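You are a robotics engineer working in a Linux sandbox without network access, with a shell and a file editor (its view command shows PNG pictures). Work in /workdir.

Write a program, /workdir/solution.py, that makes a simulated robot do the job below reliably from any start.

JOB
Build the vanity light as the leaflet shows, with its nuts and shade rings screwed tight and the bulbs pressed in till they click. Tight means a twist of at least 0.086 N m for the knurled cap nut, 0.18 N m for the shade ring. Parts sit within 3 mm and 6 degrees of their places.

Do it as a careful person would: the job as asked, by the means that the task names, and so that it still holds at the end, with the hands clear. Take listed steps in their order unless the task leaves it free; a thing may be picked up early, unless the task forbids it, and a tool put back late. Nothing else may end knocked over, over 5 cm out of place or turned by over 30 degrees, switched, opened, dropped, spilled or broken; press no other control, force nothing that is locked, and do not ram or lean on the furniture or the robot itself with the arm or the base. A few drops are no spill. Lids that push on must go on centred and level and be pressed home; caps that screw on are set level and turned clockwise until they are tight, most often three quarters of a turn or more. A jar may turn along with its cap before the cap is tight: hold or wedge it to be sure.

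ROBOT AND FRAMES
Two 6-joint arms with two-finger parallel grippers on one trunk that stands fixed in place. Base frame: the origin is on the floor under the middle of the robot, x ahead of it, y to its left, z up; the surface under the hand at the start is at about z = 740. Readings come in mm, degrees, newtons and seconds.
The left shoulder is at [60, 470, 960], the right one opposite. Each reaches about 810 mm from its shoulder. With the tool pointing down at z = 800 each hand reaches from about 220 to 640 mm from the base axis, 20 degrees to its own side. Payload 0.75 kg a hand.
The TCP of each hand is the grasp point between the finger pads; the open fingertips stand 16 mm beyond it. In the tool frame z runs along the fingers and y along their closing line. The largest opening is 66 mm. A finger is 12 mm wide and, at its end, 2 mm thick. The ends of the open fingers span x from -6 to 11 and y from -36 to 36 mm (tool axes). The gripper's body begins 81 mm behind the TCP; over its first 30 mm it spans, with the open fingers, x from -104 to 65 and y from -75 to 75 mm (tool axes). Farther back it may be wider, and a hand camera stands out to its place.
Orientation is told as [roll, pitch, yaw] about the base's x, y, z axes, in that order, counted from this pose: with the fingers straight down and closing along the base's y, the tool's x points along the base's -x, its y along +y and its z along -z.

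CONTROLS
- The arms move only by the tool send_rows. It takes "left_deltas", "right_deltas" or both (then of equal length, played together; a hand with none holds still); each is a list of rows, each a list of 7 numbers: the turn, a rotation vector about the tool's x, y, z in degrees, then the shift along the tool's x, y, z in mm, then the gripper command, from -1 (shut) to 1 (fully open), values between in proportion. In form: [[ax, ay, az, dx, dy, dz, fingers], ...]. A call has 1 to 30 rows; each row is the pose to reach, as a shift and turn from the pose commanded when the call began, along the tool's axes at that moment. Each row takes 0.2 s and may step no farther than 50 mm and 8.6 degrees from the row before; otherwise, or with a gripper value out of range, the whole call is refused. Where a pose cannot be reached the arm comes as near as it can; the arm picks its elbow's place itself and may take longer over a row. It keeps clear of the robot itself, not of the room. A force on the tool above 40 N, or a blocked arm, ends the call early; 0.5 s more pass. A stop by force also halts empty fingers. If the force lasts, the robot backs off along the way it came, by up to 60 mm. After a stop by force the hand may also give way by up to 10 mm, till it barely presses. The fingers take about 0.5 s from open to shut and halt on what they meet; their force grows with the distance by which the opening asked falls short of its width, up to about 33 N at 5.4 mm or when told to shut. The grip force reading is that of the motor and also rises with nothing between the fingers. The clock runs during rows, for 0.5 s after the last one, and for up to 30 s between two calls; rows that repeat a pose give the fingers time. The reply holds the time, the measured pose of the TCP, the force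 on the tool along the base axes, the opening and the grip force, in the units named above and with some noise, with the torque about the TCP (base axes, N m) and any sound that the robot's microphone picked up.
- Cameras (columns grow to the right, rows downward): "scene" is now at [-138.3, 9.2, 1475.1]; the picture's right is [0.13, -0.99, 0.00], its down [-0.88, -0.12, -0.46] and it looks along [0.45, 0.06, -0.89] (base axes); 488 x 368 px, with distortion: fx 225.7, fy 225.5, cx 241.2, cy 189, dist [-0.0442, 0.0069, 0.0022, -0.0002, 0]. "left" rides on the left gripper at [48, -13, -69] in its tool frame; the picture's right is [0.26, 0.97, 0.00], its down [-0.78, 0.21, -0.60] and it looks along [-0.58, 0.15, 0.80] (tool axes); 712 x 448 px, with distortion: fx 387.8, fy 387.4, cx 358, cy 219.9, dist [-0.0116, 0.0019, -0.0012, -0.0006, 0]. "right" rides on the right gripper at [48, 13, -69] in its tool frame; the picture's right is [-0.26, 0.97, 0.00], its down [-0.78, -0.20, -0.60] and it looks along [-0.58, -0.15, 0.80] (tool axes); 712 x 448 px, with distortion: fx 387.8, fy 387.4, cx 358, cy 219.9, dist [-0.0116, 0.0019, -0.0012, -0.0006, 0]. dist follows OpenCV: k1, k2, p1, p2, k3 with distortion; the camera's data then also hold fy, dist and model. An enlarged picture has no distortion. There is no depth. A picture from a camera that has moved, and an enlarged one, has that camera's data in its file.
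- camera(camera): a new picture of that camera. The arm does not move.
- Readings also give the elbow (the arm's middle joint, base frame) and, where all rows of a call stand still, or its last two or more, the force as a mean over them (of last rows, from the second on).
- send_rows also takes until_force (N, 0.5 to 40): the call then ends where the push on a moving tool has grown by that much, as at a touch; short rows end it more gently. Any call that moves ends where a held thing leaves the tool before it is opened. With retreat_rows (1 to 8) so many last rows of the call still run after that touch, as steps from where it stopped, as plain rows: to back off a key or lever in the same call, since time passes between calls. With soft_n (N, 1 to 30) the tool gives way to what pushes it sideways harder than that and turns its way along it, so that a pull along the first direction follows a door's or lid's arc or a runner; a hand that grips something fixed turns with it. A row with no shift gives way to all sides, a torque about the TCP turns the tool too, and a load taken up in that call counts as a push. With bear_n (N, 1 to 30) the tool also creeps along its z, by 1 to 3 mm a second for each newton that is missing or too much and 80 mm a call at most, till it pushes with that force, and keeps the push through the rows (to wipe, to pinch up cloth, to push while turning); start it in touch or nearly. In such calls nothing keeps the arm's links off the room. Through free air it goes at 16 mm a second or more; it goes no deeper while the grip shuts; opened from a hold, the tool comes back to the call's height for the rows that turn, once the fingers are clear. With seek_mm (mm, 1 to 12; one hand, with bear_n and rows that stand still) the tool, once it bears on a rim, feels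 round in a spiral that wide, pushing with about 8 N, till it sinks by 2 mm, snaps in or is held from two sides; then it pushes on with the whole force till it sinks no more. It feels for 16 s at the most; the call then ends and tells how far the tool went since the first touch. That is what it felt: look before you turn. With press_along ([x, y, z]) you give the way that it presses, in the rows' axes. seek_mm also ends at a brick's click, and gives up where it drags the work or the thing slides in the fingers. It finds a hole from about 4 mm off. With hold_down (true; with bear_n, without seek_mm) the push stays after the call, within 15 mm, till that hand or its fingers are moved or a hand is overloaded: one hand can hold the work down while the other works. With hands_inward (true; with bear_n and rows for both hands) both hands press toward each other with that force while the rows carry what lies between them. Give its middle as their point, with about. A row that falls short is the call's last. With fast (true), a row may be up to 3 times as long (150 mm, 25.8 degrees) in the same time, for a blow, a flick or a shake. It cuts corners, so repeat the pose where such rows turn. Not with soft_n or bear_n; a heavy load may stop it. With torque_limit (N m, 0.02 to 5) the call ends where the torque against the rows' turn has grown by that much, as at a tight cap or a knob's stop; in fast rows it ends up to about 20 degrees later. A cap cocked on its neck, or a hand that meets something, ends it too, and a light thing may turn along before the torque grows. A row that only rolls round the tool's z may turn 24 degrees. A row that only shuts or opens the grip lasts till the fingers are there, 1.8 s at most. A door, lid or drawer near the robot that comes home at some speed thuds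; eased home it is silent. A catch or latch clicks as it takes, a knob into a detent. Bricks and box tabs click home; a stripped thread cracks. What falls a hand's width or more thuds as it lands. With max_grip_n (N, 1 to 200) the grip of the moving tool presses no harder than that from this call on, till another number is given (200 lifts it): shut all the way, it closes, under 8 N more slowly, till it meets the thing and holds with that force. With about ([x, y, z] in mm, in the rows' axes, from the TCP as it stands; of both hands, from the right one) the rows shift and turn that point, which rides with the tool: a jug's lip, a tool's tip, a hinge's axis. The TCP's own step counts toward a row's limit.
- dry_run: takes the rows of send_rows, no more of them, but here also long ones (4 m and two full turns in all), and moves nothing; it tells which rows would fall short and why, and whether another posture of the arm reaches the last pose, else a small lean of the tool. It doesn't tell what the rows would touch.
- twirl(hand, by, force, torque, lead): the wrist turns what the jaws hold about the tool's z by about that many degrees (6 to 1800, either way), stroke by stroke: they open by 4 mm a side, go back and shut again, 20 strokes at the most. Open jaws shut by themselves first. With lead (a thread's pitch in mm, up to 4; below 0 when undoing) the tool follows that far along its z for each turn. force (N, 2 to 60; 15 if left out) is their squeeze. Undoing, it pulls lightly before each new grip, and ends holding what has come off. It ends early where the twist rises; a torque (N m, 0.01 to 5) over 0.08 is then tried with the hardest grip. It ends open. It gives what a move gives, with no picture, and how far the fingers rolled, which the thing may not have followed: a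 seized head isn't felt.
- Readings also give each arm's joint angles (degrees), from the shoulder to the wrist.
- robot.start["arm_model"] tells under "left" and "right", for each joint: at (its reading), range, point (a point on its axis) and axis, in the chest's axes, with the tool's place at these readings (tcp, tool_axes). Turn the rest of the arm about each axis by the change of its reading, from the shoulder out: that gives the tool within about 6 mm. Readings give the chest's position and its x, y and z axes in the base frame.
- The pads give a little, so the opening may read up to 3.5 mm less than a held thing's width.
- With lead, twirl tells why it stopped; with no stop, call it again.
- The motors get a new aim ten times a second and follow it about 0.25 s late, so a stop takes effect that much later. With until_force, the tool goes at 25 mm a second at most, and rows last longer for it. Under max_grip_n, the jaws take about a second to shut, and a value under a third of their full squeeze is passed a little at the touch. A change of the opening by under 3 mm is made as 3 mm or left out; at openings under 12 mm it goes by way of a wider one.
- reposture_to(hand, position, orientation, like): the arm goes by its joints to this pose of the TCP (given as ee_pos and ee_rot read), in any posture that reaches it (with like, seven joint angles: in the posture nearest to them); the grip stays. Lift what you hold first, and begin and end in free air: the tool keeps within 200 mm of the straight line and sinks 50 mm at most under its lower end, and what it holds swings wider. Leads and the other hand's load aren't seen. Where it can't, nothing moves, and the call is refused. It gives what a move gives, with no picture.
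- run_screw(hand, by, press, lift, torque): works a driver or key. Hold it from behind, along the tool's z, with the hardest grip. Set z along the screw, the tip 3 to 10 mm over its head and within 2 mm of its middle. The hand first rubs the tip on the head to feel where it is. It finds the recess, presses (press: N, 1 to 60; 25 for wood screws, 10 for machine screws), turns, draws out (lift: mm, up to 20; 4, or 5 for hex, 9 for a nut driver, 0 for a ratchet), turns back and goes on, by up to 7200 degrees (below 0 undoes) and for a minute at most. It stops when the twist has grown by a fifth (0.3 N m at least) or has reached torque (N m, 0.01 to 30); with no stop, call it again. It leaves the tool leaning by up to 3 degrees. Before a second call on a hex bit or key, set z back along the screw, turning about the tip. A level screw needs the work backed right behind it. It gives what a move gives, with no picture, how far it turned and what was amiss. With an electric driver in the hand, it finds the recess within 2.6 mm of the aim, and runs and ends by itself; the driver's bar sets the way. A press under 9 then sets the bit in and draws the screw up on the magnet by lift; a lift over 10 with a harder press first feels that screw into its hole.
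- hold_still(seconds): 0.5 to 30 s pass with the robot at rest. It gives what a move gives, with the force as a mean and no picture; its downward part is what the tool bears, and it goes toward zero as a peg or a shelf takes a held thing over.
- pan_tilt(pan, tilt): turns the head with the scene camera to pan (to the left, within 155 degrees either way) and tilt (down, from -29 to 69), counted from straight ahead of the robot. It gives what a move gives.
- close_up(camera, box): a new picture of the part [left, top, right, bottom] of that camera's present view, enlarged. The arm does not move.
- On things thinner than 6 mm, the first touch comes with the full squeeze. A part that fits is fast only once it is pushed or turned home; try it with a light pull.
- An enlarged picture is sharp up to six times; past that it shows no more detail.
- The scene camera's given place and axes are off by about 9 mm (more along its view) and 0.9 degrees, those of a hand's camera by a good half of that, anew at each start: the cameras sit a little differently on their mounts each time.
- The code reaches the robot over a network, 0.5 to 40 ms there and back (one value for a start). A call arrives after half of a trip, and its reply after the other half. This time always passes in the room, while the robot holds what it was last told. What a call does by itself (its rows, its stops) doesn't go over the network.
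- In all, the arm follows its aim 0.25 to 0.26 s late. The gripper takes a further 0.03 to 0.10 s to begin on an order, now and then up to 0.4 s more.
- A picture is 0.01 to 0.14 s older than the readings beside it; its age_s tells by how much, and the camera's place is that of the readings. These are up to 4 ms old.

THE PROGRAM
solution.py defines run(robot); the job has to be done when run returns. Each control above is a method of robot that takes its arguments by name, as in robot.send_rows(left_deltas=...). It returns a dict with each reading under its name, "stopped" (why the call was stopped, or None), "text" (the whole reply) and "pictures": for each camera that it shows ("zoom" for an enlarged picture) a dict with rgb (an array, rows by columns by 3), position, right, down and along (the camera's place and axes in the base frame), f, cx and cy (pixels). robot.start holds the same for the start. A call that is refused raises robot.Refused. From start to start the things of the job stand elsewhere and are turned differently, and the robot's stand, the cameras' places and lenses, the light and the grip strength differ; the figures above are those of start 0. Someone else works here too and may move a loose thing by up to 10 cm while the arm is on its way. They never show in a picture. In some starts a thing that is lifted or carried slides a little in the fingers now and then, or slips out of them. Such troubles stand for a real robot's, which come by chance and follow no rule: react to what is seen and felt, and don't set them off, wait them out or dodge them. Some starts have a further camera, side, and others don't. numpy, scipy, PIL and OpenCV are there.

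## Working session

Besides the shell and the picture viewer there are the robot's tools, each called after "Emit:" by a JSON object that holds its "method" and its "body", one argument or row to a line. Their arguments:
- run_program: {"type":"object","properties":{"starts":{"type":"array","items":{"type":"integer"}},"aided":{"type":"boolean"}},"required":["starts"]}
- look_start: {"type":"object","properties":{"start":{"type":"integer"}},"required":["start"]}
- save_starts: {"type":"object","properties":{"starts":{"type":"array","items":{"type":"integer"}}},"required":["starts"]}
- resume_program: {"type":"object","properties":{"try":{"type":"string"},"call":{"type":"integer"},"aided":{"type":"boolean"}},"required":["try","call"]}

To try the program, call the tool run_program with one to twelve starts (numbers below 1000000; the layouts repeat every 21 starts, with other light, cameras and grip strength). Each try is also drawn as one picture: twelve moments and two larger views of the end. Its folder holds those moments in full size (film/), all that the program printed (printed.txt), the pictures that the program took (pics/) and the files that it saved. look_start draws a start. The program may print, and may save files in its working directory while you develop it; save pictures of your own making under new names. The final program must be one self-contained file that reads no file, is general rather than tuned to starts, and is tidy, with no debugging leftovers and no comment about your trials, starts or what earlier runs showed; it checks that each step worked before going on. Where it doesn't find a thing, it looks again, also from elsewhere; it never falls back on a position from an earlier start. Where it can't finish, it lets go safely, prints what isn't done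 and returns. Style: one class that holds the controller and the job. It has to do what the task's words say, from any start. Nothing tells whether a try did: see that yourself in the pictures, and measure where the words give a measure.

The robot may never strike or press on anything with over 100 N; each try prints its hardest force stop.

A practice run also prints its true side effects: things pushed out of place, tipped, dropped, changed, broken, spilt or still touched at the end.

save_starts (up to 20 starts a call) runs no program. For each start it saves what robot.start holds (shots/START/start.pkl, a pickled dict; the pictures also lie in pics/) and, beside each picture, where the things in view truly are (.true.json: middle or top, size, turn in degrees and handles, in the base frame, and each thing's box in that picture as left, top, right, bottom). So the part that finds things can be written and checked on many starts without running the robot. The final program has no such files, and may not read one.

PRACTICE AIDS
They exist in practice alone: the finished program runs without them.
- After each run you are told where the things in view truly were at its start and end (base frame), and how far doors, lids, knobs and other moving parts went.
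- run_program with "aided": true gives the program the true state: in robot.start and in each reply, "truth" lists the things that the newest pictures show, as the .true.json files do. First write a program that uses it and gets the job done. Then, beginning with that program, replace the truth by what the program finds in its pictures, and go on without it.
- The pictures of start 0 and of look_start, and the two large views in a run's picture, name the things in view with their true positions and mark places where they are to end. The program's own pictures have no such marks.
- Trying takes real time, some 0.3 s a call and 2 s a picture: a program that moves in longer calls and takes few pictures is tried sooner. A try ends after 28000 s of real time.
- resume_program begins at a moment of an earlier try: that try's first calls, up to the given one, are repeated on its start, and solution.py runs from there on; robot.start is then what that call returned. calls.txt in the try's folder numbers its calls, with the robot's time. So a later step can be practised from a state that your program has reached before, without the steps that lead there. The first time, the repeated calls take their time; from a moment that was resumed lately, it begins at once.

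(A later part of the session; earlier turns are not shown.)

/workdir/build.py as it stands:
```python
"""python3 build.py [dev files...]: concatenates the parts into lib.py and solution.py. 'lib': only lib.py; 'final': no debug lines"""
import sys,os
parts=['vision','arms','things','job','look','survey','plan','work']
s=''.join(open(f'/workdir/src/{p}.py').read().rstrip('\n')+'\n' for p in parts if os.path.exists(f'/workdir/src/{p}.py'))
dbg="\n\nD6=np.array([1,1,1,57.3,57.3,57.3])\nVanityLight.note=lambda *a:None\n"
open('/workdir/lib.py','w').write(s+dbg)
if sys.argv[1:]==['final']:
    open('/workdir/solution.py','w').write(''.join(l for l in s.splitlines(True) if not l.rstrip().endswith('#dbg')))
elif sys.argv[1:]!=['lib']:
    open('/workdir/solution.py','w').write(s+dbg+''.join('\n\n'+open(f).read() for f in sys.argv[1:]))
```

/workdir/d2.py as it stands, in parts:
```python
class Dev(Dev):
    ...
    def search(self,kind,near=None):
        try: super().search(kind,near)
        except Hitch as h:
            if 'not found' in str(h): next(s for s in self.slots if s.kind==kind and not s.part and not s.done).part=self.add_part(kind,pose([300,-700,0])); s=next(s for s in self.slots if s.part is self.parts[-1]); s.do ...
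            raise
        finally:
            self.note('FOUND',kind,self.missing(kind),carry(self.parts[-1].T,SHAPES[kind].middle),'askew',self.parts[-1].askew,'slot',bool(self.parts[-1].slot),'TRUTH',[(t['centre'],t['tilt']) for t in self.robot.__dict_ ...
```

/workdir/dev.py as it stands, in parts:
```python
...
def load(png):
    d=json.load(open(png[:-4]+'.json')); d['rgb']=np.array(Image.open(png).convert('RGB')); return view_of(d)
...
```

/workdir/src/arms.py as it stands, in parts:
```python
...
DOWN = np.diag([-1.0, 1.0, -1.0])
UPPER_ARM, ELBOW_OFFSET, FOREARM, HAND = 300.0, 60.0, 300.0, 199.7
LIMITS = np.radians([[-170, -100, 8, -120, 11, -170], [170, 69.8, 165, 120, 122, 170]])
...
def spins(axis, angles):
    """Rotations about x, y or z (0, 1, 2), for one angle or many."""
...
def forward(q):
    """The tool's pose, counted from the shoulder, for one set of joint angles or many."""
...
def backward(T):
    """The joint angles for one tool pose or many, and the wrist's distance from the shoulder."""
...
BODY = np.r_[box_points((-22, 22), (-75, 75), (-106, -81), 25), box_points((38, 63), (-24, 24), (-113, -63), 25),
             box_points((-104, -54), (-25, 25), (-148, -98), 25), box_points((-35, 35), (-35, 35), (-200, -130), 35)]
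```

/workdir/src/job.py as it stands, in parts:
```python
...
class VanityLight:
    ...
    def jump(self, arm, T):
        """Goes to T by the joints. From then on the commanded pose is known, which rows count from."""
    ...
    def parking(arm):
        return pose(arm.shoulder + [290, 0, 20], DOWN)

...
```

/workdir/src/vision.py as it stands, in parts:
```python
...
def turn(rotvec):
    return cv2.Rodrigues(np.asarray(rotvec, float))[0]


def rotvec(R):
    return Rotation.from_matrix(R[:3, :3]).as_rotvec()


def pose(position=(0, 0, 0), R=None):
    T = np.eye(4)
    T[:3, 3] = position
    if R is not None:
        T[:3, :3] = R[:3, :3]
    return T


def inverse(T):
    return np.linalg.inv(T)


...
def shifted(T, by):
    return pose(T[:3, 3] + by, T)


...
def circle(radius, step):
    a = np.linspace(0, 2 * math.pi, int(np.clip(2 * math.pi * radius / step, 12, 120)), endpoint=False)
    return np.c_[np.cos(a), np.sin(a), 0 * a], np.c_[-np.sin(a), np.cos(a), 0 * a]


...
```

```bash
cd /workdir && cat src/vision.py
```

```text
import itertools
import math
import re
from types import SimpleNamespace as Record

import cv2
import numpy as np
from scipy.spatial import ConvexHull
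from scipy.spatial.transform import Rotation

cv2.setNumThreads(1)
UP = np.array([0.0, 0.0, 1.0])


# ---------------------------------------------------------------- poses (4 x 4, mm and radians)

def unit(v):
    v = np.asarray(v, float)
    return v / np.maximum(np.linalg.norm(v, axis=-1, keepdims=True), 1e-12)


def turn(rotvec):
    return cv2.Rodrigues(np.asarray(rotvec, float))[0]


def rotvec(R):
    return Rotation.from_matrix(R[:3, :3]).as_rotvec()


def pose(position=(0, 0, 0), R=None):
    T = np.eye(4)
    T[:3, 3] = position
    if R is not None:
        T[:3, :3] = R[:3, :3]
    return T


def inverse(T):
    return np.linalg.inv(T)


def carry(T, points):
    return np.asarray(points, float) @ T[:3, :3].T + T[:3, 3]


def shifted(T, by):
    return pose(T[:3, 3] + by, T)


def swing(a, b):
    """The smallest rotation that takes direction a to direction b."""
    a, b = unit(a), unit(b)
    axis = np.cross(a, b)
    if np.linalg.norm(axis) < 1e-9 and a @ b < 0:
        axis = np.cross(a, np.eye(3)[np.argmin(abs(a))])
        return turn(unit(axis) * math.pi)
    return turn(unit(axis) * math.atan2(np.linalg.norm(axis), a @ b))


def degrees_between(a, b):
    return math.degrees(math.acos(np.clip(unit(a) @ unit(b), -1, 1)))


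def difference(A, B):
    """Shift and rotation vector from pose B to pose A, in their common frame."""
    return np.r_[A[:3, 3] - B[:3, 3], rotvec(A[:3, :3] @ B[:3, :3].T)]


def moved(T, step):
    """The inverse of difference: T shifted, and turned about its own origin."""
    return pose(T[:3, 3] + step[:3], turn(step[3:]) @ T[:3, :3])


def lever(arm):
    """Takes a shift and turn at one point to the shift and turn at another, arm away from it."""
    B = np.eye(6)
    B[:3, 3:] = np.cross(np.eye(3), arm).T
    return B


def too_long(rows):
    """Whether any of these rows steps farther than a plain row may."""
    rows = np.vstack([np.zeros(7), rows])
    turns = Rotation.from_rotvec(rows[:, :3], degrees=True)
    return (np.linalg.norm(np.diff(rows[:, 3:6], axis=0), axis=1).max() > 49.5
            or np.degrees((turns[:-1].inv() * turns[1:]).magnitude()).max() > 8.5)


# ---------------------------------------------------------------- shapes

def lathe(profile, rims, walls, balls=()):
    """A solid of revolution about z. The profile (r, z) runs anticlockwise; rims lists the corners that show
    as edges, walls the segments whose outline shows, balls the heights and radii of its spheres."""
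    P = np.array(profile, float)
    D = np.roll(P, -1, 0) - P
    N = unit(np.c_[D[:, 1], -D[:, 0]])
    return Record(kind="lathe", P=P, D=D, N=N, rims=list(rims), walls=list(walls), balls=list(balls),
                  middle=np.array([0, 0, (P[:, 1].min() + P[:, 1].max()) / 2]),
                  size=math.hypot(P[:, 0].max(), np.ptp(P[:, 1]) / 2))


def block(length, width, low, high, holes=(), feet=True):
    """A box along y, with round holes (y, radius) in its top."""
    x, y = width / 2, length / 2
    ring = [(-x, -y), (x, -y), (x, y), (-x, y)]
    lines = []
    for a, b in zip(ring, ring[1:] + ring[:1]):
        lines += [((*a, high), (*b, high)), ((*a, low), (*a, high))]
        if feet:
            lines.append(((*a, low), (*b, low)))
    return Record(kind="block", lines=np.array(lines, float), holes=list(holes), top=high,
                  normals=np.r_[np.eye(3), -np.eye(3)], offsets=np.array([x, y, high, x, y, -low]),
                  middle=np.array([0, 0, (low + high) / 2]), size=math.hypot(x, y, (high - low) / 2))


def hull(corners, lines=()):
    """A convex solid; lines are the pairs of corners whose edge shows."""
    corners = np.array(corners, float)
    faces = np.unique(ConvexHull(corners).equations.round(6), axis=0)
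    middle = (corners.min(0) + corners.max(0)) / 2
    return Record(kind="block", lines=corners[np.array(lines, int).reshape(-1, 2)], holes=[], normals=faces[:, :3],
                  offsets=-faces[:, 3], middle=middle, size=np.linalg.norm(corners - middle, axis=1).max())


def circle(radius, step):
    a = np.linspace(0, 2 * math.pi, int(np.clip(2 * math.pi * radius / step, 12, 120)), endpoint=False)
    return np.c_[np.cos(a), np.sin(a), 0 * a], np.c_[-np.sin(a), np.cos(a), 0 * a]


def outline(shape, eye, step):
    """Points on a shape's edges as seen from eye: places, tangents and the way out of the solid."""
    found = []
    if shape.kind == "block":
        for a, b in shape.lines:
            n = max(int(np.linalg.norm(b - a) / (1.5 * step)), 1)
            X = a + (b - a) * ((np.arange(n) + 0.5) / n)[:, None]
            found.append((X, np.tile(unit(b - a), (n, 1)), 0 * X))
        for y, radius in shape.holes:
            out, along = circle(radius, step)
            found.append((out * radius + [0, y, shape.top], along, 0 * out))
    else:
        for i in shape.rims:
            (r, z), n = shape.P[i], unit(shape.N[i] + shape.N[i - 1])
            out, along = circle(r, step)
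            found.append((out * r + [0, 0, z], along, out * n[0] + UP * n[1]))
        for z, radius in shape.balls:
            sine, R = radius / max(np.linalg.norm(eye - UP * z), radius), swing(UP, eye - UP * z)
            out, along = circle(radius, step)
            out = (out * math.sqrt(1 - sine ** 2) + UP * sine) @ R.T
            found.append((UP * z + out * radius, along @ R.T, out))
        reach, bearing = math.hypot(eye[0], eye[1]), math.atan2(eye[1], eye[0])
        for i in shape.walls:
            n = max(int(round(np.linalg.norm(shape.D[i]) / step)), 1)
            r, z = (shape.P[i] + shape.D[i] * ((np.arange(n) + 0.5) / n)[:, None]).T
            nr, nz = shape.N[i]
            c = (nr * r - nz * (eye[2] - z)) / (nr * reach + 1e-9)
            r, z, c = (v[abs(c) < 0.97] for v in (r, z, c))
            for side in (1, -1):
                a = bearing + side * np.arccos(c)
                out = np.c_[np.cos(a), np.sin(a), 0 * a]
                X, N = out * r[:, None] + UP * z[:, None], out * nr + UP * nz
                found.append((X, unit(np.cross(N, eye - X)), N))
    return [np.concatenate(v) for v in zip(*found)] if found else [np.zeros((0, 3))] * 3


def hides(shape, points, eye):
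    """Which points the shape hides from eye (all in the shape's frame)."""
    hidden = np.zeros(len(points), bool)
    rays = unit(eye - points)
    to = shape.middle - points
    along = np.maximum((to * rays).sum(1), 0)
    near = np.linalg.norm(to - rays * along[:, None], axis=1) < shape.size + 1
    X, V = points[near], rays[near]
    if shape.kind == "block":
        rate = V @ shape.normals.T
        t = (shape.offsets - 0.3 - X @ shape.normals.T) / np.where(abs(rate) < 1e-9, 1e-9, rate)
        hidden[near] = np.where(rate < 0, t, 0).max(1, initial=0) < np.where(rate >= 0, t, 1e9).min(1, initial=1e9)
        return hidden
    r0, z0 = shape.P.T
    dr, dz = shape.D.T
    dz = np.where(abs(dz) < 1e-3, 1e-3, dz)
    s0, s1 = (X[:, 2:] - z0) / dz, V[:, 2:] / dz
    p, q = r0 + dr * s0, dr * s1
    a = (V[:, :2] ** 2).sum(1)[:, None] - q * q
    b = (X[:, :2] * V[:, :2]).sum(1)[:, None] - p * q
    root = b * b - a * ((X[:, :2] ** 2).sum(1)[:, None] - p * p)
    for sign in (1, -1):
        t = (sign * np.sqrt(abs(root)) - b) / np.where(abs(a) < 1e-12, 1e-12, a)
        s = s0 + s1 * t
        hidden[near] |= ((root > 0) & (t > 0) & (s >= 0) & (s <= 1)).any(1)
    return hidden


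# ---------------------------------------------------------------- pictures

def smoothed(rgb):
    return cv2.GaussianBlur(np.log(rgb.astype(np.float32) + 25), (0, 0), 0.8)


def view_of(picture):
    """A picture made ready for edge finding. T is the camera's pose: x right, y down, z along."""
    u, _, vt = np.linalg.svd(np.array([picture[k] for k in ("right", "down", "along")], float).T)
    rgb = np.asarray(picture["rgb"])
    return Record(T=pose(picture["position"], u @ vt), rgb=rgb, image=smoothed(rgb), size=np.array(rgb.shape[1::-1]),
                  f=np.array([picture["f"], picture.get("fy", picture["f"])], float),
                  c=np.array([picture["cx"], picture["cy"]], float),
                  dist=np.array(picture.get("dist", np.zeros(5)), float))


def pixels(view, X):
    """Where points given in the camera's frame show in the picture."""
    depth = np.maximum(X[..., 2], 1e-3)
    x, y = np.clip(X[..., 0] / depth, -2, 2), np.clip(X[..., 1] / depth, -2, 2)
    k1, k2, p1, p2, k3 = view.dist
    s = x * x + y * y
    k = 1 + s * (k1 + s * (k2 + s * k3))
    return np.stack([x * k + 2 * p1 * x * y + p2 * (s + 2 * x * x),
                     y * k + 2 * p2 * x * y + p1 * (s + 2 * y * y)], -1) * view.f + view.c


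def project(view, X):
    return pixels(view, carry(inverse(view.T), X))


def on_level(view, uv, z):
    """Where the rays through pixels meet the level z."""
    K = np.array([[view.f[0], 0, view.c[0]], [0, view.f[1], view.c[1]], [0, 0, 1]])
    xy = cv2.undistortPoints(np.asarray(uv, float).reshape(-1, 1, 2), K, view.dist)[:, 0]
    rays = np.c_[xy, np.ones(len(xy))] @ view.T[:3, :3].T
    return (view.T[:3, 3] + rays * ((z - view.T[2, 3]) / rays[:, 2:])).reshape(np.shape(uv)[:-1] + (3,))


def sample(image, uv):
    uv = np.asarray(uv, np.float32)
    flat = uv.reshape(-1, uv.shape[-2], 2)
    values = [cv2.remap(image, part, None, cv2.INTER_LINEAR, borderMode=cv2.BORDER_REPLICATE)
              for part in np.array_split(flat, len(flat) // 30000 + 1)]
    return np.concatenate(values).reshape(uv.shape[:-1] + image.shape[2:])


def edges_of(view, solids, screens=(), spacing=5.0):
    """The visible edge points of solids, a list of (shape, pose), with their pixels and normals there.
    Points that fall together in the picture count once."""
    eye, found = view.T[:3, 3], []
    for shape, T in solids:
        own = carry(inverse(T), eye)
        distance = max(np.linalg.norm(own - shape.middle) - 0.5 * min(shape.size, 100), 40)
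        X, along, out = outline(shape, own, spacing * distance / view.f[0])
        found.append((carry(T, X), along @ T[:3, :3].T, out @ T[:3, :3].T))
    X, along, out = (np.concatenate(v) for v in zip(*found))
    owner = np.repeat(np.arange(len(found)), [len(points) for points, _, _ in found])
    C = carry(inverse(view.T), X)
    uv = pixels(view, C)
    keep = (C[:, 2] > 20) & (uv > 4).all(1) & (uv < view.size - 5).all(1)
    for shape, T in list(solids) + list(screens):
        back = inverse(T)
        keep[keep] = ~hides(shape, carry(back, (X + 0.4 * out)[keep]), carry(back, eye))
    keep = np.flatnonzero(keep)
    keep = keep[np.unique(uv[keep] // (spacing / 2) @ [1, 1e4], return_index=True)[1]]
    X, uv = X[keep], uv[keep]
    tangent = unit(project(view, X + 0.1 * along[keep]) - uv)
    return Record(X=X, uv=uv, normal=np.c_[-tangent[:, 1], tangent[:, 0]], tangent=tangent, owner=owner[keep])


def edge_strength(view, edges, reach):
    """The picture's contrast across each edge point, at each whole pixel up to reach to both sides."""
    steps = np.arange(-reach - 1, reach + 2)[None, :, None]
    line = edges.uv[:, None] + steps * edges.normal[:, None]
    colour = sum(sample(view.image, line + k * edges.tangent[:, None]) for k in (-1.5, 0, 1.5)) / 3
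    return np.sqrt((((colour[:, 2:] - colour[:, :-2]) / 2) ** 2).mean(-1))


def edge_peaks(view, edges, reach):
    """For each edge point, the offsets (pixels) of the picture's edges near it and their worth (0 to 1)."""
    s = edge_strength(view, edges, reach + 1)
    left, mid, right = s[:, :-2], s[:, 1:-1], s[:, 2:]
    offset = np.arange(-reach, reach + 1) + np.clip((right - left) / (2 * np.maximum(2 * mid - left - right, 1e-9)), -0.5, 0.5)
    worth = mid ** 2 / (mid ** 2 + 0.025 ** 2) * ((mid >= left) & (mid > right) & (mid > 0.008))
    return offset, worth


def normal_rows(view, edges, origin):
    """How each edge point moves across its edge (pixels) as its body shifts, or turns about origin."""
    C = carry(inverse(view.T), edges.X)
    n = edges.normal * view.f
    g = np.c_[n, -(n * C[:, :2]).sum(1) / C[:, 2]] / C[:, 2:] @ view.T[:3, :3].T
    return np.c_[g, np.cross(edges.X - origin, g)]


def fit_body(views, solids, T, spread, screens=(), reaches=(10, 6, 3, 2), prior=None, trust=None):
    """Moves a body (solids posed in its frame, now at T) till its edges lie on those of the pictures.
    spread is the 6 x 6 covariance of the prior pose, in the terms of difference(). trust weighs the solids."""
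    prior = T if prior is None else prior
    trust = np.ones(len(solids)) if trust is None else trust
    stiffness = np.linalg.inv(spread)
    result = Record(T=T, score=0.0, count=0, information=np.zeros((6, 6)))
    for reach in reaches:
        found = []
        for view in views:
            edges = edges_of(view, [(s, T @ P) for s, P in solids], list(screens) + getattr(view, "screens", []))
            if len(edges.X):
                found.append((normal_rows(view, edges, T[:3, 3]), *edge_peaks(view, edges, reach + 2), trust[edges.owner]))
        if sum(len(rows) for rows, *_ in found) < 8:
            return Record(T=T, score=0.0, count=0, information=np.zeros((6, 6)))
        J, offset, worth, trusted = (np.concatenate(v) for v in zip(*found))
        known, step = difference(T, prior), np.zeros(6)
        for width in np.geomspace(reach * 0.6, max(reach * 0.25, 0.7), 5):
            miss = offset - (J @ step)[:, None]
            vote = worth * np.exp(-0.5 * (miss / width) ** 2)
            total = vote.sum(1)
            target = (vote * offset).sum(1) / np.maximum(total, 1e-9)
            weight = trusted * total / (total + 0.15) * np.minimum(total + 0.2, 1) / (2.0 * max(width, 1))
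            information = J.T @ (J * weight[:, None])
            step = np.linalg.solve(information + stiffness, J.T @ (weight * target) - stiffness @ known)
        T = moved(T, step)
        miss = offset - (J @ step)[:, None]
        result = Record(T=T, score=float((worth * np.exp(-0.5 * (miss / 1.0) ** 2)).max(1).mean()), count=len(J),
                        information=information)
    return result


def spread_of(shift, degrees):
    return np.diag(np.r_[np.broadcast_to(shift, 3), np.radians(np.broadcast_to(degrees, 3))] ** 2)


def edge_maps(image, slack):
    """For each of eight directions, how clearly an edge with that normal passes within slack pixels."""
    gx, gy = (cv2.Sobel(image, cv2.CV_32F, i, 1 - i, ksize=3, scale=1 / 8) for i in (1, 0))
    xx, xy, yy = ((a * b).mean(-1) for a, b in ((gx, gx), (gx, gy), (gy, gy)))
    total, maps = xx + yy + 1e-9, []
    disc = cv2.getStructuringElement(cv2.MORPH_ELLIPSE, (2 * slack + 1,) * 2)
    for a in np.arange(8) * math.pi / 8:
        c, s = np.float32(math.cos(a)), np.float32(math.sin(a))
        across = c * c * xx + 2 * c * s * xy + s * s * yy
        clear = across / (across + np.float32(0.03 ** 2)) * (across / total) ** 4
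        maps.append(cv2.GaussianBlur(cv2.dilate(clear, disc), (0, 0), 0.5 + 0.5 * slack))
    return np.array(maps)


def direction_bins(normals):
    return np.round(np.arctan2(normals[:, 1], normals[:, 0]) / (math.pi / 8)).astype(int) % 8


def best_places(score, count, apart, least=0.0):
    """The (row, column) of the highest peaks of a score map."""
    score, found = score.copy(), []
    for _ in range(count):
        row, column = np.unravel_index(np.argmax(score), score.shape)
        if score[row, column] <= least:
            break
        found.append((row, column))
        score[max(row - apart, 0):row + apart + 1, max(column - apart, 0):column + apart + 1] = -1
    return found


def view_maps(view):
    """The edge maps of a view, at half its size."""
    if not hasattr(view, "maps"):
        view.maps = edge_maps(cv2.resize(view.image, None, fx=0.5, fy=0.5, interpolation=cv2.INTER_AREA), 1)
    return view.maps


def unexplained(view, solids):
    """A copy of a view whose edge maps lack the edges of these solids."""
    maps, edges = view_maps(view), edges_of(view, solids, view.screens, 2)
    known, (u, v) = np.zeros(maps.shape, np.uint8), (edges.uv / 2).astype(int).T
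    known[(direction_bins(edges.normal) + [[-1], [0], [1]]) % 8, v, u] = 1
    known = [cv2.dilate(layer, np.ones((7, 7), np.uint8)) for layer in known]
    return Record(**{**vars(view), "maps": np.where(known, np.minimum(maps, 0.25), maps)})


def scored_shifts(view, edges, radius, count):
    """The shifts in the picture, up to radius pixels, under which the edge points fit it best, with their scores."""
    r = int(radius / 2) + 1
    corners = np.round(edges.uv / 2 - 0.25).astype(int) - r
    low, high = corners.min(0), corners.max(0) + 2 * r + 1
    maps = view_maps(view)[:, max(low[1], 0):high[1], max(low[0], 0):high[0]]
    before = np.maximum(-low, 0)
    maps = np.pad(maps, [(0, 0), *zip(before[::-1], (high - low - before)[::-1] - maps.shape[1:])], constant_values=0.25)
    score = np.zeros((2 * r + 1,) * 2, np.float32)
    for k, (u, v) in zip(direction_bins(edges.normal), corners - low):
        score += maps[k, v:v + 2 * r + 1, u:u + 2 * r + 1]
    return [(score[row, column] / len(edges.uv), 2.0 * np.array([column - r, row - r]))
            for row, column in best_places(score, count, 4)]
```

```bash
cd /workdir && for r in runs/025_*; do n=$(grep -c "robot's body" $r/notes.txt); [ $n -gt 0 ] && echo $r $n && grep -B3 -m1 "robot's body" $r/notes.txt | cut -c1-220; done; grep -l "robot's body" runs/*/notes.txt; grep -h PICK runs/024_*/notes.txt runs/019_*/notes.txt | sed 's/.* d \([0-9]*\) q456.*/\1/' | sort -n | head -12 | tr '\n' ' '; cat mock.py | head -70; cat mk.sh
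```

```text
runs/025_start84 2
[93 133.5] PICK nut right cost 9.2 grip 12 [ 250.5  -278.95  750.6 ] lean 42 d 396 q456 [22. 73. 15.] to -70.0
[95 134.9]     fixture hidden
[95 134.9]     part 0.65 0.65 n89 [25.53 16.85 -2.06] axis [-0.99 -0.11  0.01] z 748.5
[96 138.7]    > send_rows right hand out of reach, approached as far as the arm can: row 15 (row 15: the arm would meet the robot's body; short by 22.0 mm and 15.0 degrees)
runs/025_start91 14
[90 104.8] KEPT 90
[90 104.8] PICK nut left cost 15.1 grip 12 [311.3  496.23 757.94] lean 55 d 171 q456 [-111.   59.  -34.] to 70.0
[91 107.7]     UNSURE [ 0.66  0.57 -0.03 -1.16  0.44  1.54]
[94 112.0]    > send_rows left hand out of reach, approached as far as the arm can: row 10 (row 10: the arm would meet the robot's body; short by 7.0 mm and 8.0 degrees)
runs/025_start94 14
[469 639.2]       TRUE [269.0, 514.0, 763.0] tilt 90 est-true [ 178.4 -266.3   92.2]
[469 639.2] KEPT 469
[469 639.2] PICK bulb left cost 8.3 grip 5 [307.29 532.13 759.5 ] lean 45 d 149 q456 [99. 48. 12.] to 140.0
[470 641.5]    > send_rows left hand out of reach, approached as far as the arm can: row 8 (row 8: the arm would meet the robot's body; short by 31.0 mm and 8.0 degrees)
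runs/019_start23/notes.txt
runs/025_start84/notes.txt
runs/025_start91/notes.txt
runs/025_start94/notes.txt
280 282 313 316 318 325 327 333 334 338 343 345 """dev: kinematic mock (no vision): python3 mock.py layouts..."""
from pl1 import *
class Mock:
    class Refused(Exception): pass
    def __init__(self,job):
        self.job=job; self.t=0; self.width=0; self.turns=0; self.calls=0; self.worst=[]; self.pics=0
        self.a={a.name:Record(q=a.q.copy(),aim=a.q.copy(),gap=66.,arm=a) for a in job.arms}
    def reply(self,stopped=None,text=''):
        r={'stopped':stopped,'text':text,'time_s':self.t}; self.calls+=1
        for n,s in self.a.items():
            T=shifted(forward(s.q),s.arm.shoulder); r[n+'_ee_pos']=T[:3,3]; r[n+'_ee_rot']=Rotation.from_matrix(T[:3,:3]@DOWN).as_euler('xyz',degrees=True)
            r[n+'_finger_gap']=s.gap; r[n+'_force']=np.zeros(3); r[n+'_ft_torque']=UP*.4*(self.turns>2); r[n+'_grasp_force']=5
        return r
    def move(self,s,T,ground=None):
        q,d=backward(T)
        if d>604: print('   FAR',d)
        if ground is not None:
            if abs(q-s.aim).max()>.6: print('   JUMP',np.degrees(q-s.aim).round(),np.degrees(q).round(),self.job.doing)
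            if (abs(np.degrees(q))>[180,106,175,178,125,178]).any() or q[4]<.1: print('   LIMIT',np.degrees(q).round(),self.job.doing)
            for t in (.25,.5,.75,1):
                P=shifted(forward(s.q+(q-s.aim)*t),s.arm.shoulder); h=s.arm.held
                self.worst.append((max(overlap(ground.tight,P,BODY)+5,overlap(ground.tight,P,finger_points(s.gap)) if self.job.doing[0]=='fly' else -99,overlap(ground.tight,P@h.T,skin(SHAPES[h.part.kind],8))-3 if h and self.job.doing[0]=='fly' else -99),self.job.doing,round(self.t)))
        s.aim=q; lo,hi=friction(q); s.q=np.clip(s.q,q-hi,q-lo)
    def send_rows(self,fast=False,torque_limit=None,**k):
        ground=self.job.relief(self.job.standing())
        for n,s in self.a.items():
            if n+'_deltas' not in k: continue
            rows=np.array(k[n+'_deltas'],float); assert len(rows)<=30 and abs(rows[:,6]).max()<=1
            R=np.vstack([np.zeros(7),rows]); tr=Rotation.from_rotvec(R[:,:3],degrees=True); da=np.degrees((tr[:-1].inv()*tr[1:]).magnitude()); ds=np.linalg.norm(np.diff(R[:,3:6],axis=0),axis=1)
            pure=(abs(R[:,[0,1,3,4,5]]).max()==0)
            if ds.max()>50*(3 if fast else 1) or da.max()>(24 if pure else 25.8 if fast else 8.6): print('   REFUSED',ds.max(),da.max(),self.job.doing)
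            T0=forward(s.aim)
            for r in rows:
                self.move(s,T0@pose(r[3:6],turn(np.radians(r[:3]))),ground); want=(r[6]+1)*33
                g=max(want,self.width) if want<s.gap else want
                if abs(g-s.gap)>5 and len(rows)<3: self.t+=.5
                s.gap=g
        self.t+=.2*len(rows)+.55
        if torque_limit:
            self.turns+=1
            if self.turns>2:
                for s in self.a.values(): s.aim=s.q.copy()
                return self.reply('torque')
        return self.reply(text='heard: snap')
    def hold_still(self,seconds): self.t+=seconds; return self.reply()
    def reposture_to(self,hand,position,orientation):
        s=self.a[hand]; self.move(s,pose(np.array(position)-s.arm.shoulder,Rotation.from_euler('xyz',orientation,degrees=True).as_matrix()@DOWN)); self.t+=2
        return self.reply()
class M(VanityLight):
    doing=('',); clear=2.5
    def snap(self,arm,box=None):
        self.robot.pics+=1; return self.placed(Record(**vars(arm.lens),arm=arm,gap=arm.gap,q=arm.q))
    def sight_fixture(self,view,least=25,score=0): return True
    def fit_part(self,view,kind,guesses,*a,**k): return Record(T=guesses[8] if len(guesses)==17 else guesses[0] if len(guesses)%5 or a[1]!=6 else view.tool@view.arm.held.T,worth=.9,score=.9,count=99)
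    def take(self,arm,part,P,grip,early): self.robot.width=np.mean(grip.gaps); super().take(arm,part,P,grip,early)
    def pick(self,parts,early=False):
        self.doing=('pick',parts[0].kind); super().pick(parts,early)
    def run_down(self,slot): self.robot.turns=0; slot.turned=THREADS[slot.kind].turns-600; self.robot.width=THREADS[slot.kind].width; self.doing=('screw',slot.kind); super().run_down(slot)
    def tighten(self,slot): self.doing=('tighten',slot.kind); super().tighten(slot); self.robot.turns=0
    def push_home(self,slot,lean): self.robot.width=0; self.doing=("push",slot.kind); super().push_home(slot,lean)
    def press(self,slot): self.robot.width=0; self.doing=('press',); super().press(slot)
    def deliver(self,arm): self.doing=('deliver',arm.held.part.kind); super().deliver(arm)
    def fly(self,*a,**k):
        d=self.doing; self.doing=('fly',)+d
        try: super().fly(*a,**k)
        finally: self.doing=d
    def sight_post(self,view,slot): return Record(score=.9*(slot.kind=="bulb" or "-p" not in sys.argv),worth=.9,height=KINDS[slot.kind].seat,T=self.fixture@slot.part.T)
    def prove(self,*a): pass
    def told(self,*a): return ''
    def note(self,*a):
#!/bin/bash
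# mk.sh layouts: compact mock
python3 mock.py "$@" -v 2>&1 | awk '/PICK/{for(i=1;i<=NF;i++) if($i=="cost" && $(i+1)>28) print; next} /HITCH|robot s|Stopped|Not done|Trace|Error|File|JUMP|LIMIT|FAR|REFUSED/' | sed 's/  */ /g' | cut -c1-150
```

```bash
cd /workdir && cat > p1.py <<'E'
class Dev(VanityLight):
    def main(self):
        rng=np.random.default_rng(int(self.robot.start['left_ee_pos'][0]*10)); out=[]; t0=time.time()
        for arm in self.arms: self.jump(arm,self.parking(arm))
        while len(out)<900 and time.time()-t0<420:
            arm=self.arms[len(out)%2]
            p=np.array([rng.uniform(200,380),arm.side*rng.uniform(0,700),rng.uniform(750,830)])
            b=rng.uniform(0,6.283); lean=np.radians(rng.uniform(0,80))
            T=pose(p,turn(np.array([math.cos(b),math.sin(b),0])*lean)@spins(2,rng.uniform(0,6.283))@DOWN)
            q,d=backward(shifted(T,-arm.shoulder))
            if not((q>LIMITS[0])&(q<LIMITS[1])).all() or d>590: continue
            D=inverse(forward(arm.aim))@forward(q)
            try: r=self.robot.r.dry_run(**{arm.name+'_deltas':[[*np.degrees(rotvec(D)),*D[:3,3],1.0]]}); text=r['text']
            except self.robot.Refused as e: text='REFUSED '+str(e)
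            out.append((arm.name,T,q,d,text))
        pickle.dump(out,open('probe.pkl','wb')); print(len(out),time.time()-t0)
E
python3 build.py p1.py harness.py
```

```text
(no output)
```

Emit:
{"method": "run_program", "body": {
  "starts": [84,91],
  "aided": true
}}

```text
start 84: the program ran to its end; ended at 27 s after 904 calls; force stops 0; side effects: none; picture: runs/026_start84/film.png
truly, at the start (base frame, mm): lamp cover bar middle [327.0, 150.0, 760.0], turned -90.0 degrees; socket cup middle [367.0, -339.0, 755.0], turned -167.0 degrees; shade gasket middle [573.0, 355.0, 759.0], turned 90.0 degrees; frosted dish shade middle [327.0, 523.0, 766.0], turned 80.0 degrees; socket cup middle [335.0, -161.0, 758.0], turned -98.0 degrees; shade gasket middle [573.0, 275.0, 759.0], turned 90.0 degrees; frosted dish shade middle [558.0, 509.0, 766.0], turned 7.0 degrees; socket cup middle [420.0, -140.0, 758.0], turned 90.0 degrees; shade gasket middle [573.0, 195.0, 759.0], turned 90.0 degrees; frosted dish shade middle [609.0, -197.0, 766.0], turned -52.0 degrees; knurled cap nut middle [420.0, -220.0, 759.0], turned 90.0 degrees; knurled cap nut middle [262.0, -262.0, 749.0], turned -82.0 degrees; shade ring middle [581.0, 116.0, 759.0], turned -70.0 degrees; push-in bulb middle [528.0, 709.0, 759.0], turned 59.0 degrees; shade ring middle [560.0, 13.0, 759.0], turned -124.0 degrees; push-in bulb middle [408.0, 699.0, 759.0], turned 35.0 degrees
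truly, at the end (base frame, mm): lamp cover bar middle [327.0, 150.0, 760.0], turned -90.0 degrees; socket cup middle [367.0, -339.0, 755.0], turned -167.0 degrees; shade gasket middle [573.0, 355.0, 759.0], turned 90.0 degrees; frosted dish shade middle [327.0, 523.0, 766.0], turned 80.0 degrees; socket cup middle [335.0, -161.0, 758.0], turned -98.0 degrees; shade gasket middle [573.0, 275.0, 759.0], turned 90.0 degrees; frosted dish shade middle [558.0, 509.0, 766.0], turned 7.0 degrees; socket cup middle [420.0, -140.0, 758.0], turned 90.0 degrees; shade gasket middle [573.0, 195.0, 759.0], turned 90.0 degrees; frosted dish shade middle [609.0, -197.0, 766.0], turned -52.0 degrees; knurled cap nut middle [420.0, -220.0, 759.0], turned 90.0 degrees; knurled cap nut middle [262.0, -262.0, 749.0], turned -82.0 degrees; shade ring middle [581.0, 116.0, 759.0], turned -70.0 degrees; push-in bulb middle [528.0, 709.0, 759.0], turned 59.0 degrees; shade ring middle [560.0, 13.0, 759.0], turned -124.0 degrees; push-in bulb middle [408.0, 699.0, 759.0], turned 35.0 degrees
900 314.2292330265045

start 91: the program ran to its end; ended at 25 s after 904 calls; force stops 0; side effects: none; picture: runs/026_start91/film.png
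truly, at the start (base frame, mm): lamp cover bar middle [327.0, 50.0, 760.0], turned -90.0 degrees; socket cup middle [330.0, -230.0, 758.0], turned 90.0 degrees; shade gasket middle [573.0, 255.0, 759.0], turned 90.0 degrees; frosted dish shade middle [370.0, 375.0, 766.0], turned 90.0 degrees; socket cup middle [340.0, -387.0, 758.0], turned 79.0 degrees; shade gasket middle [573.0, 175.0, 759.0], turned 90.0 degrees; frosted dish shade middle [540.0, 375.0, 766.0], turned 90.0 degrees; socket cup middle [420.0, -240.0, 758.0], turned 90.0 degrees; shade gasket middle [573.0, 95.0, 759.0], turned 90.0 degrees; frosted dish shade middle [562.0, -340.0, 766.0], turned -88.0 degrees; knurled cap nut middle [411.0, -304.0, 759.0], turned -1.0 degrees; knurled cap nut middle [261.0, -344.0, 750.0], turned -121.0 degrees; shade ring middle [545.0, -214.0, 759.0], turned 45.0 degrees; push-in bulb middle [272.0, 482.0, 763.0], turned -178.0 degrees; shade ring middle [584.0, -98.0, 759.0], turned 59.0 degrees; push-in bulb middle [696.0, 399.0, 759.0], turned -172.0 degrees
truly, at the end (base frame, mm): lamp cover bar middle [327.0, 50.0, 760.0], turned -90.0 degrees; socket cup middle [330.0, -230.0, 758.0], turned 90.0 degrees; shade gasket middle [573.0, 255.0, 759.0], turned 90.0 degrees; frosted dish shade middle [370.0, 375.0, 766.0], turned 90.0 degrees; socket cup middle [340.0, -387.0, 758.0], turned 79.0 degrees; shade gasket middle [573.0, 175.0, 759.0], turned 90.0 degrees; frosted dish shade middle [540.0, 375.0, 766.0], turned 90.0 degrees; socket cup middle [420.0, -240.0, 758.0], turned 90.0 degrees; shade gasket middle [573.0, 95.0, 759.0], turned 90.0 degrees; frosted dish shade middle [562.0, -340.0, 766.0], turned -88.0 degrees; knurled cap nut middle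 [411.0, -304.0, 759.0], turned -1.0 degrees; knurled cap nut middle [261.0, -344.0, 750.0], turned -121.0 degrees; shade ring middle [545.0, -214.0, 759.0], turned 45.0 degrees; push-in bulb middle [272.0, 482.0, 763.0], turned -178.0 degrees; shade ring middle [584.0, -98.0, 759.0], turned 59.0 degrees; push-in bulb middle [696.0, 399.0, 759.0], turned -172.0 degrees
900 293.20255041122437
```

```bash
cd /workdir && cat > pr1.py <<'E'
from lib import *
import pickle,collections
np.set_printoptions(precision=1,suppress=True,linewidth=200)
D=[o for s in (84,91) for o in pickle.load(open(f'runs/026_start{s}/probe.pkl','rb'))]
c=collections.Counter(re.sub(r'-?[\d.]+','N',o[4])[:230] for o in D)
for k,v in c.most_common(12): print(v,repr(k))
E
python3 pr1.py
```

```text
1304 'every row is in reach'
90 'left hand would fall short: row N (row N: joint N at its end (N is at the shoulder); short by N mm and N degrees; another posture of the arm reaches the last pose)'
79 'right hand would fall short: row N (row N: joint N at its end (N is at the shoulder); short by N mm and N degrees; another posture of the arm reaches the last pose)'
78 "right hand would fall short: row N (row N: the arm would meet the robot's body; short by N mm and N degrees; no clear posture reaches the last pose from here; it does with the tool turned by [N, N, N] degrees about the base axes)"
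74 "left hand would fall short: row N (row N: the arm would meet the robot's body; short by N mm and N degrees; no clear posture reaches the last pose from here; it does with the tool turned by [N, N, N] degrees about the base axes)"
49 "right hand would fall short: row N (row N: the arm would meet the robot's body; short by N mm and N degrees; no clear posture reaches the last pose from here)"
41 "left hand would fall short: row N (row N: the arm would meet the robot's body; short by N mm and N degrees; no clear posture reaches the last pose from here)"
24 'right hand would fall short: row N (row N: joint N at its end (N is at the shoulder); short by N mm and N degrees; no clear posture reaches the last pose from here; it does with the tool turned by [N, N, N] degrees about the base '
23 'left hand would fall short: row N (row N: joint N at its end (N is at the shoulder); short by N mm and N degrees; no clear posture reaches the last pose from here; it does with the tool turned by [N, N, N] degrees about the base a'
11 'right hand would fall short: row N (row N: joint N at its end (N is at the shoulder); short by N mm and N degrees; no clear posture reaches the last pose from here)'
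10 'left hand would fall short: row N (row N: joint N at its end (N is at the shoulder); short by N mm and N degrees; no clear posture reaches the last pose from here)'
4 "left hand would fall short: row N (row N: the arm can't take that pose from this posture; short by N mm and N degrees; no clear posture reaches the last pose from here; it does with the tool turned by [N, N, N] degrees about the b"
```

```bash
cd /workdir && cat > pr1.py <<'E'
from lib import *
import pickle,collections
np.set_printoptions(precision=1,suppress=True,linewidth=200)
D=[o for s in (84,91) for o in pickle.load(open(f'runs/026_start{s}/probe.pkl','rb'))]
ok=np.array(['every' in o[4] for o in D]); body=np.array(["robot's body" in o[4] for o in D]); 
T=np.array([o[1] for o in D]); q=np.array([o[2] for o in D]); d=np.array([o[3] for o in D]); side=np.array([1 if o[0]=='left' else -1 for o in D])
W=T[:,:3,3]-HAND*T[:,:3,2]; W[:,1]*=side
if __name__=='__main__':
    print(collections.Counter(re.search(r'joint (\d)',o[4]).group(1) for o in D if 'at its end' in o[4]))
    import matplotlib
E
python3 pr1.py 2>&1 | tail -2; cat > pr2.py <<'E'
from pr1 import *
img=np.full((800,1000,3),255,np.uint8)
for k in range(len(D)):
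    col=(0,160,0) if ok[k] else (0,0,255) if body[k] else (255,0,0)
    cv2.circle(img,(int(W[k,1]+150),int(700-W[k,0]*1.2)),3,col,-1)
for x in range(0,600,100): cv2.line(img,(0,int(700-x*1.2)),(1000,int(700-x*1.2)),(200,200,200),1); cv2.putText(img,str(x),(0,int(700-x*1.2)),0,.5,(0,0,0))
for y in range(-100,900,100): cv2.line(img,(y+150,0),(y+150,800),(200,200,200),1); cv2.putText(img,str(y),(y+150,790),0,.5,(0,0,0))
cv2.imwrite('m1.png',img)
E
rm -f m1.png; python3 pr2.py
```

```text
    import matplotlib
ModuleNotFoundError: No module named 'matplotlib'
```

View /workdir/m1.png

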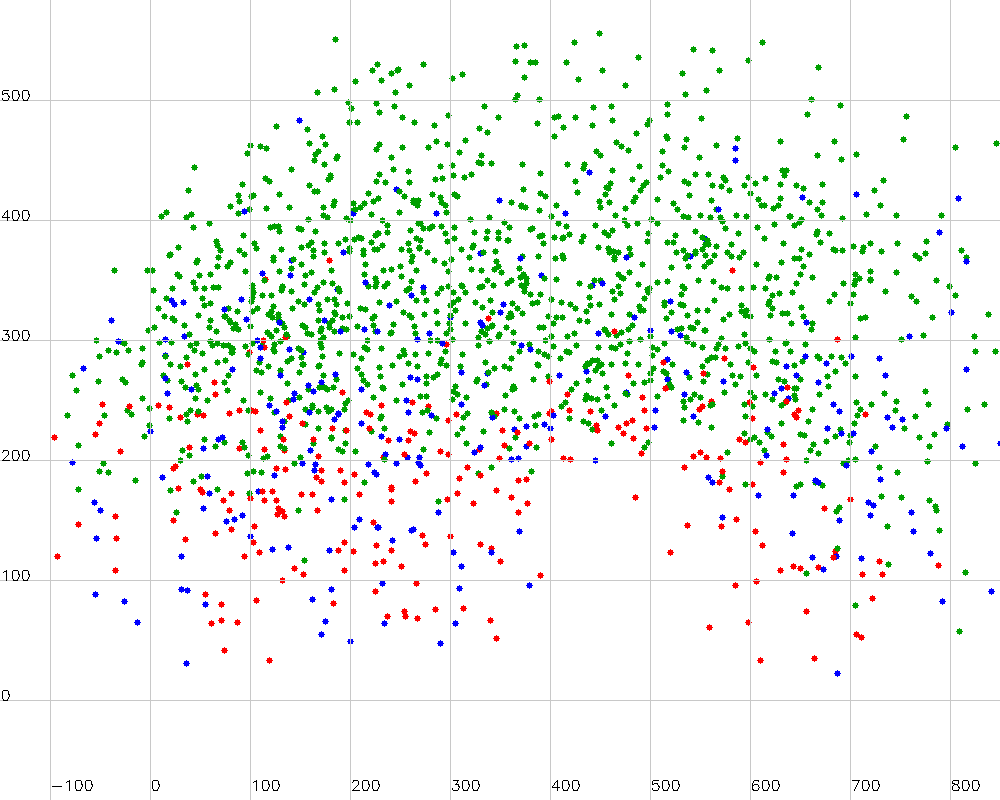

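```bash
cd /workdir && cat > pr3.py <<'E'
from pr1 import *
from scipy.optimize import differential_evolution
use=ok|(body&np.array(['no clear posture' in o[4] for o in D]))
X=BODY@np.swapaxes(T[:,:3,:3],1,2)+T[:,None,:3,3]; X[...,1]*=side[:,None]
X=X[use]; y=body[use]; Wd=W[use]
def clear(p):
    x0,y0,z0,r,zs,rw=p
    box=lambda P:np.linalg.norm(np.maximum(np.stack([P[...,0]-x0,abs(P[...,1])-y0,P[...,2]-z0],-1),0),axis=-1)+np.minimum(np.max([P[...,0]-x0,abs(P[...,1])-y0,P[...,2]-z0],0),0)
    cyl=lambda P:np.hypot(np.hypot(P[...,0]-60,P[...,1]-470),np.maximum(P[...,2]-zs,0))-r
    return np.min([box(X).min(1),cyl(X).min(1)],0)
def loss(p): c=clear(p); return np.log1p(np.exp(np.clip(np.where(y,c,-c)/5,-30,8))).sum()
r=differential_evolution(loss,[(100,260),(200,700),(800,1100),(0,200),(800,1100),(0,1)],maxiter=25,popsize=8,seed=1,polish=False)
print(r.x,r.fun); c=clear(r.x)
for m in (0,10,20,30,40): print(m,'body missed',(y&(c>m)).sum(),'of',y.sum(),'ok lost',(~y&(c<m)).sum(),'of',(~y).sum())
for k in np.flatnonzero(y&(c>15))[:14]: print(c[k].round(),Wd[k],T[use][k][:3,3],np.degrees(q[use][k]).round())
E
timeout 500 python3 pr3.py
```

```text
[160.9 606.3 881.6 108.8 862.1   0.4] 231.00394109446773
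0 body missed 48 of 242 ok lost 43 of 1304
10 body missed 18 of 242 ok lost 91 of 1304
20 body missed 9 of 242 ok lost 169 of 1304
30 body missed 5 of 242 ok lost 232 of 1304
40 body missed 3 of 242 ok lost 304 of 1304
58.0 [350.4 115.8 944.1] [213.7 -55.9 811.4] [ 51.  40.  93.  49.  72. 100.]
59.0 [358.1 582.6 913. ] [206.8 564.8 784. ] [ 21.  30. 127.  11.  72. 137.]
15.0 [295.9 296.8 943. ] [214.  356.8 771. ] [-36.  22. 133.  -0.  55.  66.]
28.0 [318.  338.9 962.5] [203.7 264.8 816.5] [-27.  18. 134. -42.  61.  35.]
32.0 [307.5 464.1 994.2] [212.7 464.  818.3] [ -1.   6. 143.  -1.  59. -49.]
25.0 [279.3  37.7 997.6] [213.1  -0.4 812.9] [ 63.  38.  85.  26.  59. 124.]
65.0 [366.5 179.5 843.2] [ 205.2 -277.5  778.1] [ 43.  51.  99.  12. 101. -52.]
16.0 [293.6 114.9 950.3] [201.5 -25.  797.6] [ 57.  35. 102.  56.  50. 122.]
31.0 [301.9 135.  971.4] [202.3  94.6 803.1] [-54.  31. 105. -38.  59.  47.]
23.0 [299.3 113.6 906.6] [207.3 260.3 807.1] [ -56.   42.  100.    2.   98. -120.]
22.0 [300.1 688.  837.4] [ 204.5 -526.8  768.4] [-42.  45. 122.  16.  83.  38.]
```

```bash
cd /workdir && cp -r src old/src_025 && cat sub.py && cat n4.py | head -40 && cat sr.py
```

```text
def sub(f,a,b):
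    f='/workdir/src/'+f+'.py' if '.' not in f else f
    s=open(f).read(); assert s.count(a)==1,(f,s.count(a),a); open(f,'w').write(s.replace(a,b))
exec(open('n2.py').read().split('for dedupe,tol in')[0])
S={}
for i,(run,n,v,c,t,mat) in enumerate(D):
    j=state(run,max(x for x in (int(f.split('_')[-1][:-4]) for f in glob.glob(f'runs/{run}/state_*')) if x<n))
    S[i]=min((q for q in j.parts if q.kind=='nut'),key=lambda q:np.linalg.norm(q.T[:3,3]-c)).T
for dedupe,segs,h,z0 in ((.6,8,6.5,13.5),(.6,16,6.5,13.5),(.5,16,6.5,13.5),(.6,22,6.5,13.5),(.6,16,6,13.5),(.6,16,6.2,13.8)):
    variant(dedupe,0); out=[]; zs=[]; sc=[]
    SHAPES['nut']=lathe([(0, 8), (2.6, 8), (2.6, 1.2), (3.8, 0), (8.85, 0)] + arc(8.85, h, z0, 0, segs), [2, 3, 4, 5], range(4, 4+segs))
    for i,(run,n,v,c,t,mat) in enumerate(D):
        if i==9: continue
        job.mat=mat; P=S[i]
        G=[P]+job.rests('nut',c,12); sp=job.spread_at_rest('nut',c)
        good=[g for g in G if g[:3,2]@P[:3,2]>.6]; bad=[g for g in G if g[:3,2]@P[:3,2]<=.6]
        a,b=(job.fit_part(v,'nut',g,sp,18,[],5) for g in (good,bad))
        m=a.score*a.count**.3/(b.score*b.count**.3) if b.T[:3,2]@P[:3,2]<.8 else 9
        out.append(m); zs.append(a.place[2]-t['centre'][2]); sc.append(a.score)
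    print(dedupe,segs,h,z0,'ratios',np.sort(out)[:9].round(2),'z sd %.1f'%np.std(zs),np.abs(zs).max().round(1),'score %.2f min %.2f'%(np.mean(sc),min(sc)))
"""survey regression: python3 sr.py runs..."""
from rp import *
NAMES={'bar':'cover bar','nut':'cap nut','cup':'socket cup','gasket':'gasket','shade':'dish','ring':'shade ring','bulb':'bulb'}
for run in sys.argv[1:]:
    R=Replay(run); job=VanityLight(R); L=[]; job.note=lambda *a:L.append(a); t=time.time()
    try: job.survey()
    except Exception as e: print(run,'ERR',repr(e)[:80]); continue
    st=[(a[1],float(a[3].split()[0]),a[5],a[2]) for a in L if a[0]=='  stock']
    ok=sorted((w,k) for k,w,s,p in st if not s and w>.55); spare=sorted(((w,k) for k,w,s,p in st if s),reverse=True)
    print(run[-7:],'parts',len(job.parts),'low',ok[:3],'spare',spare[:2],'nuts',[(w,tuple(map(int,p[:2]))) for k,w,s,p in st if k=='nut' and not s],[p.T[:3,2].round(1) for p in job.parts if p.kind=='nut' and p.T[2,2]<.5],'%.0fs'%(time.time()-t))
```

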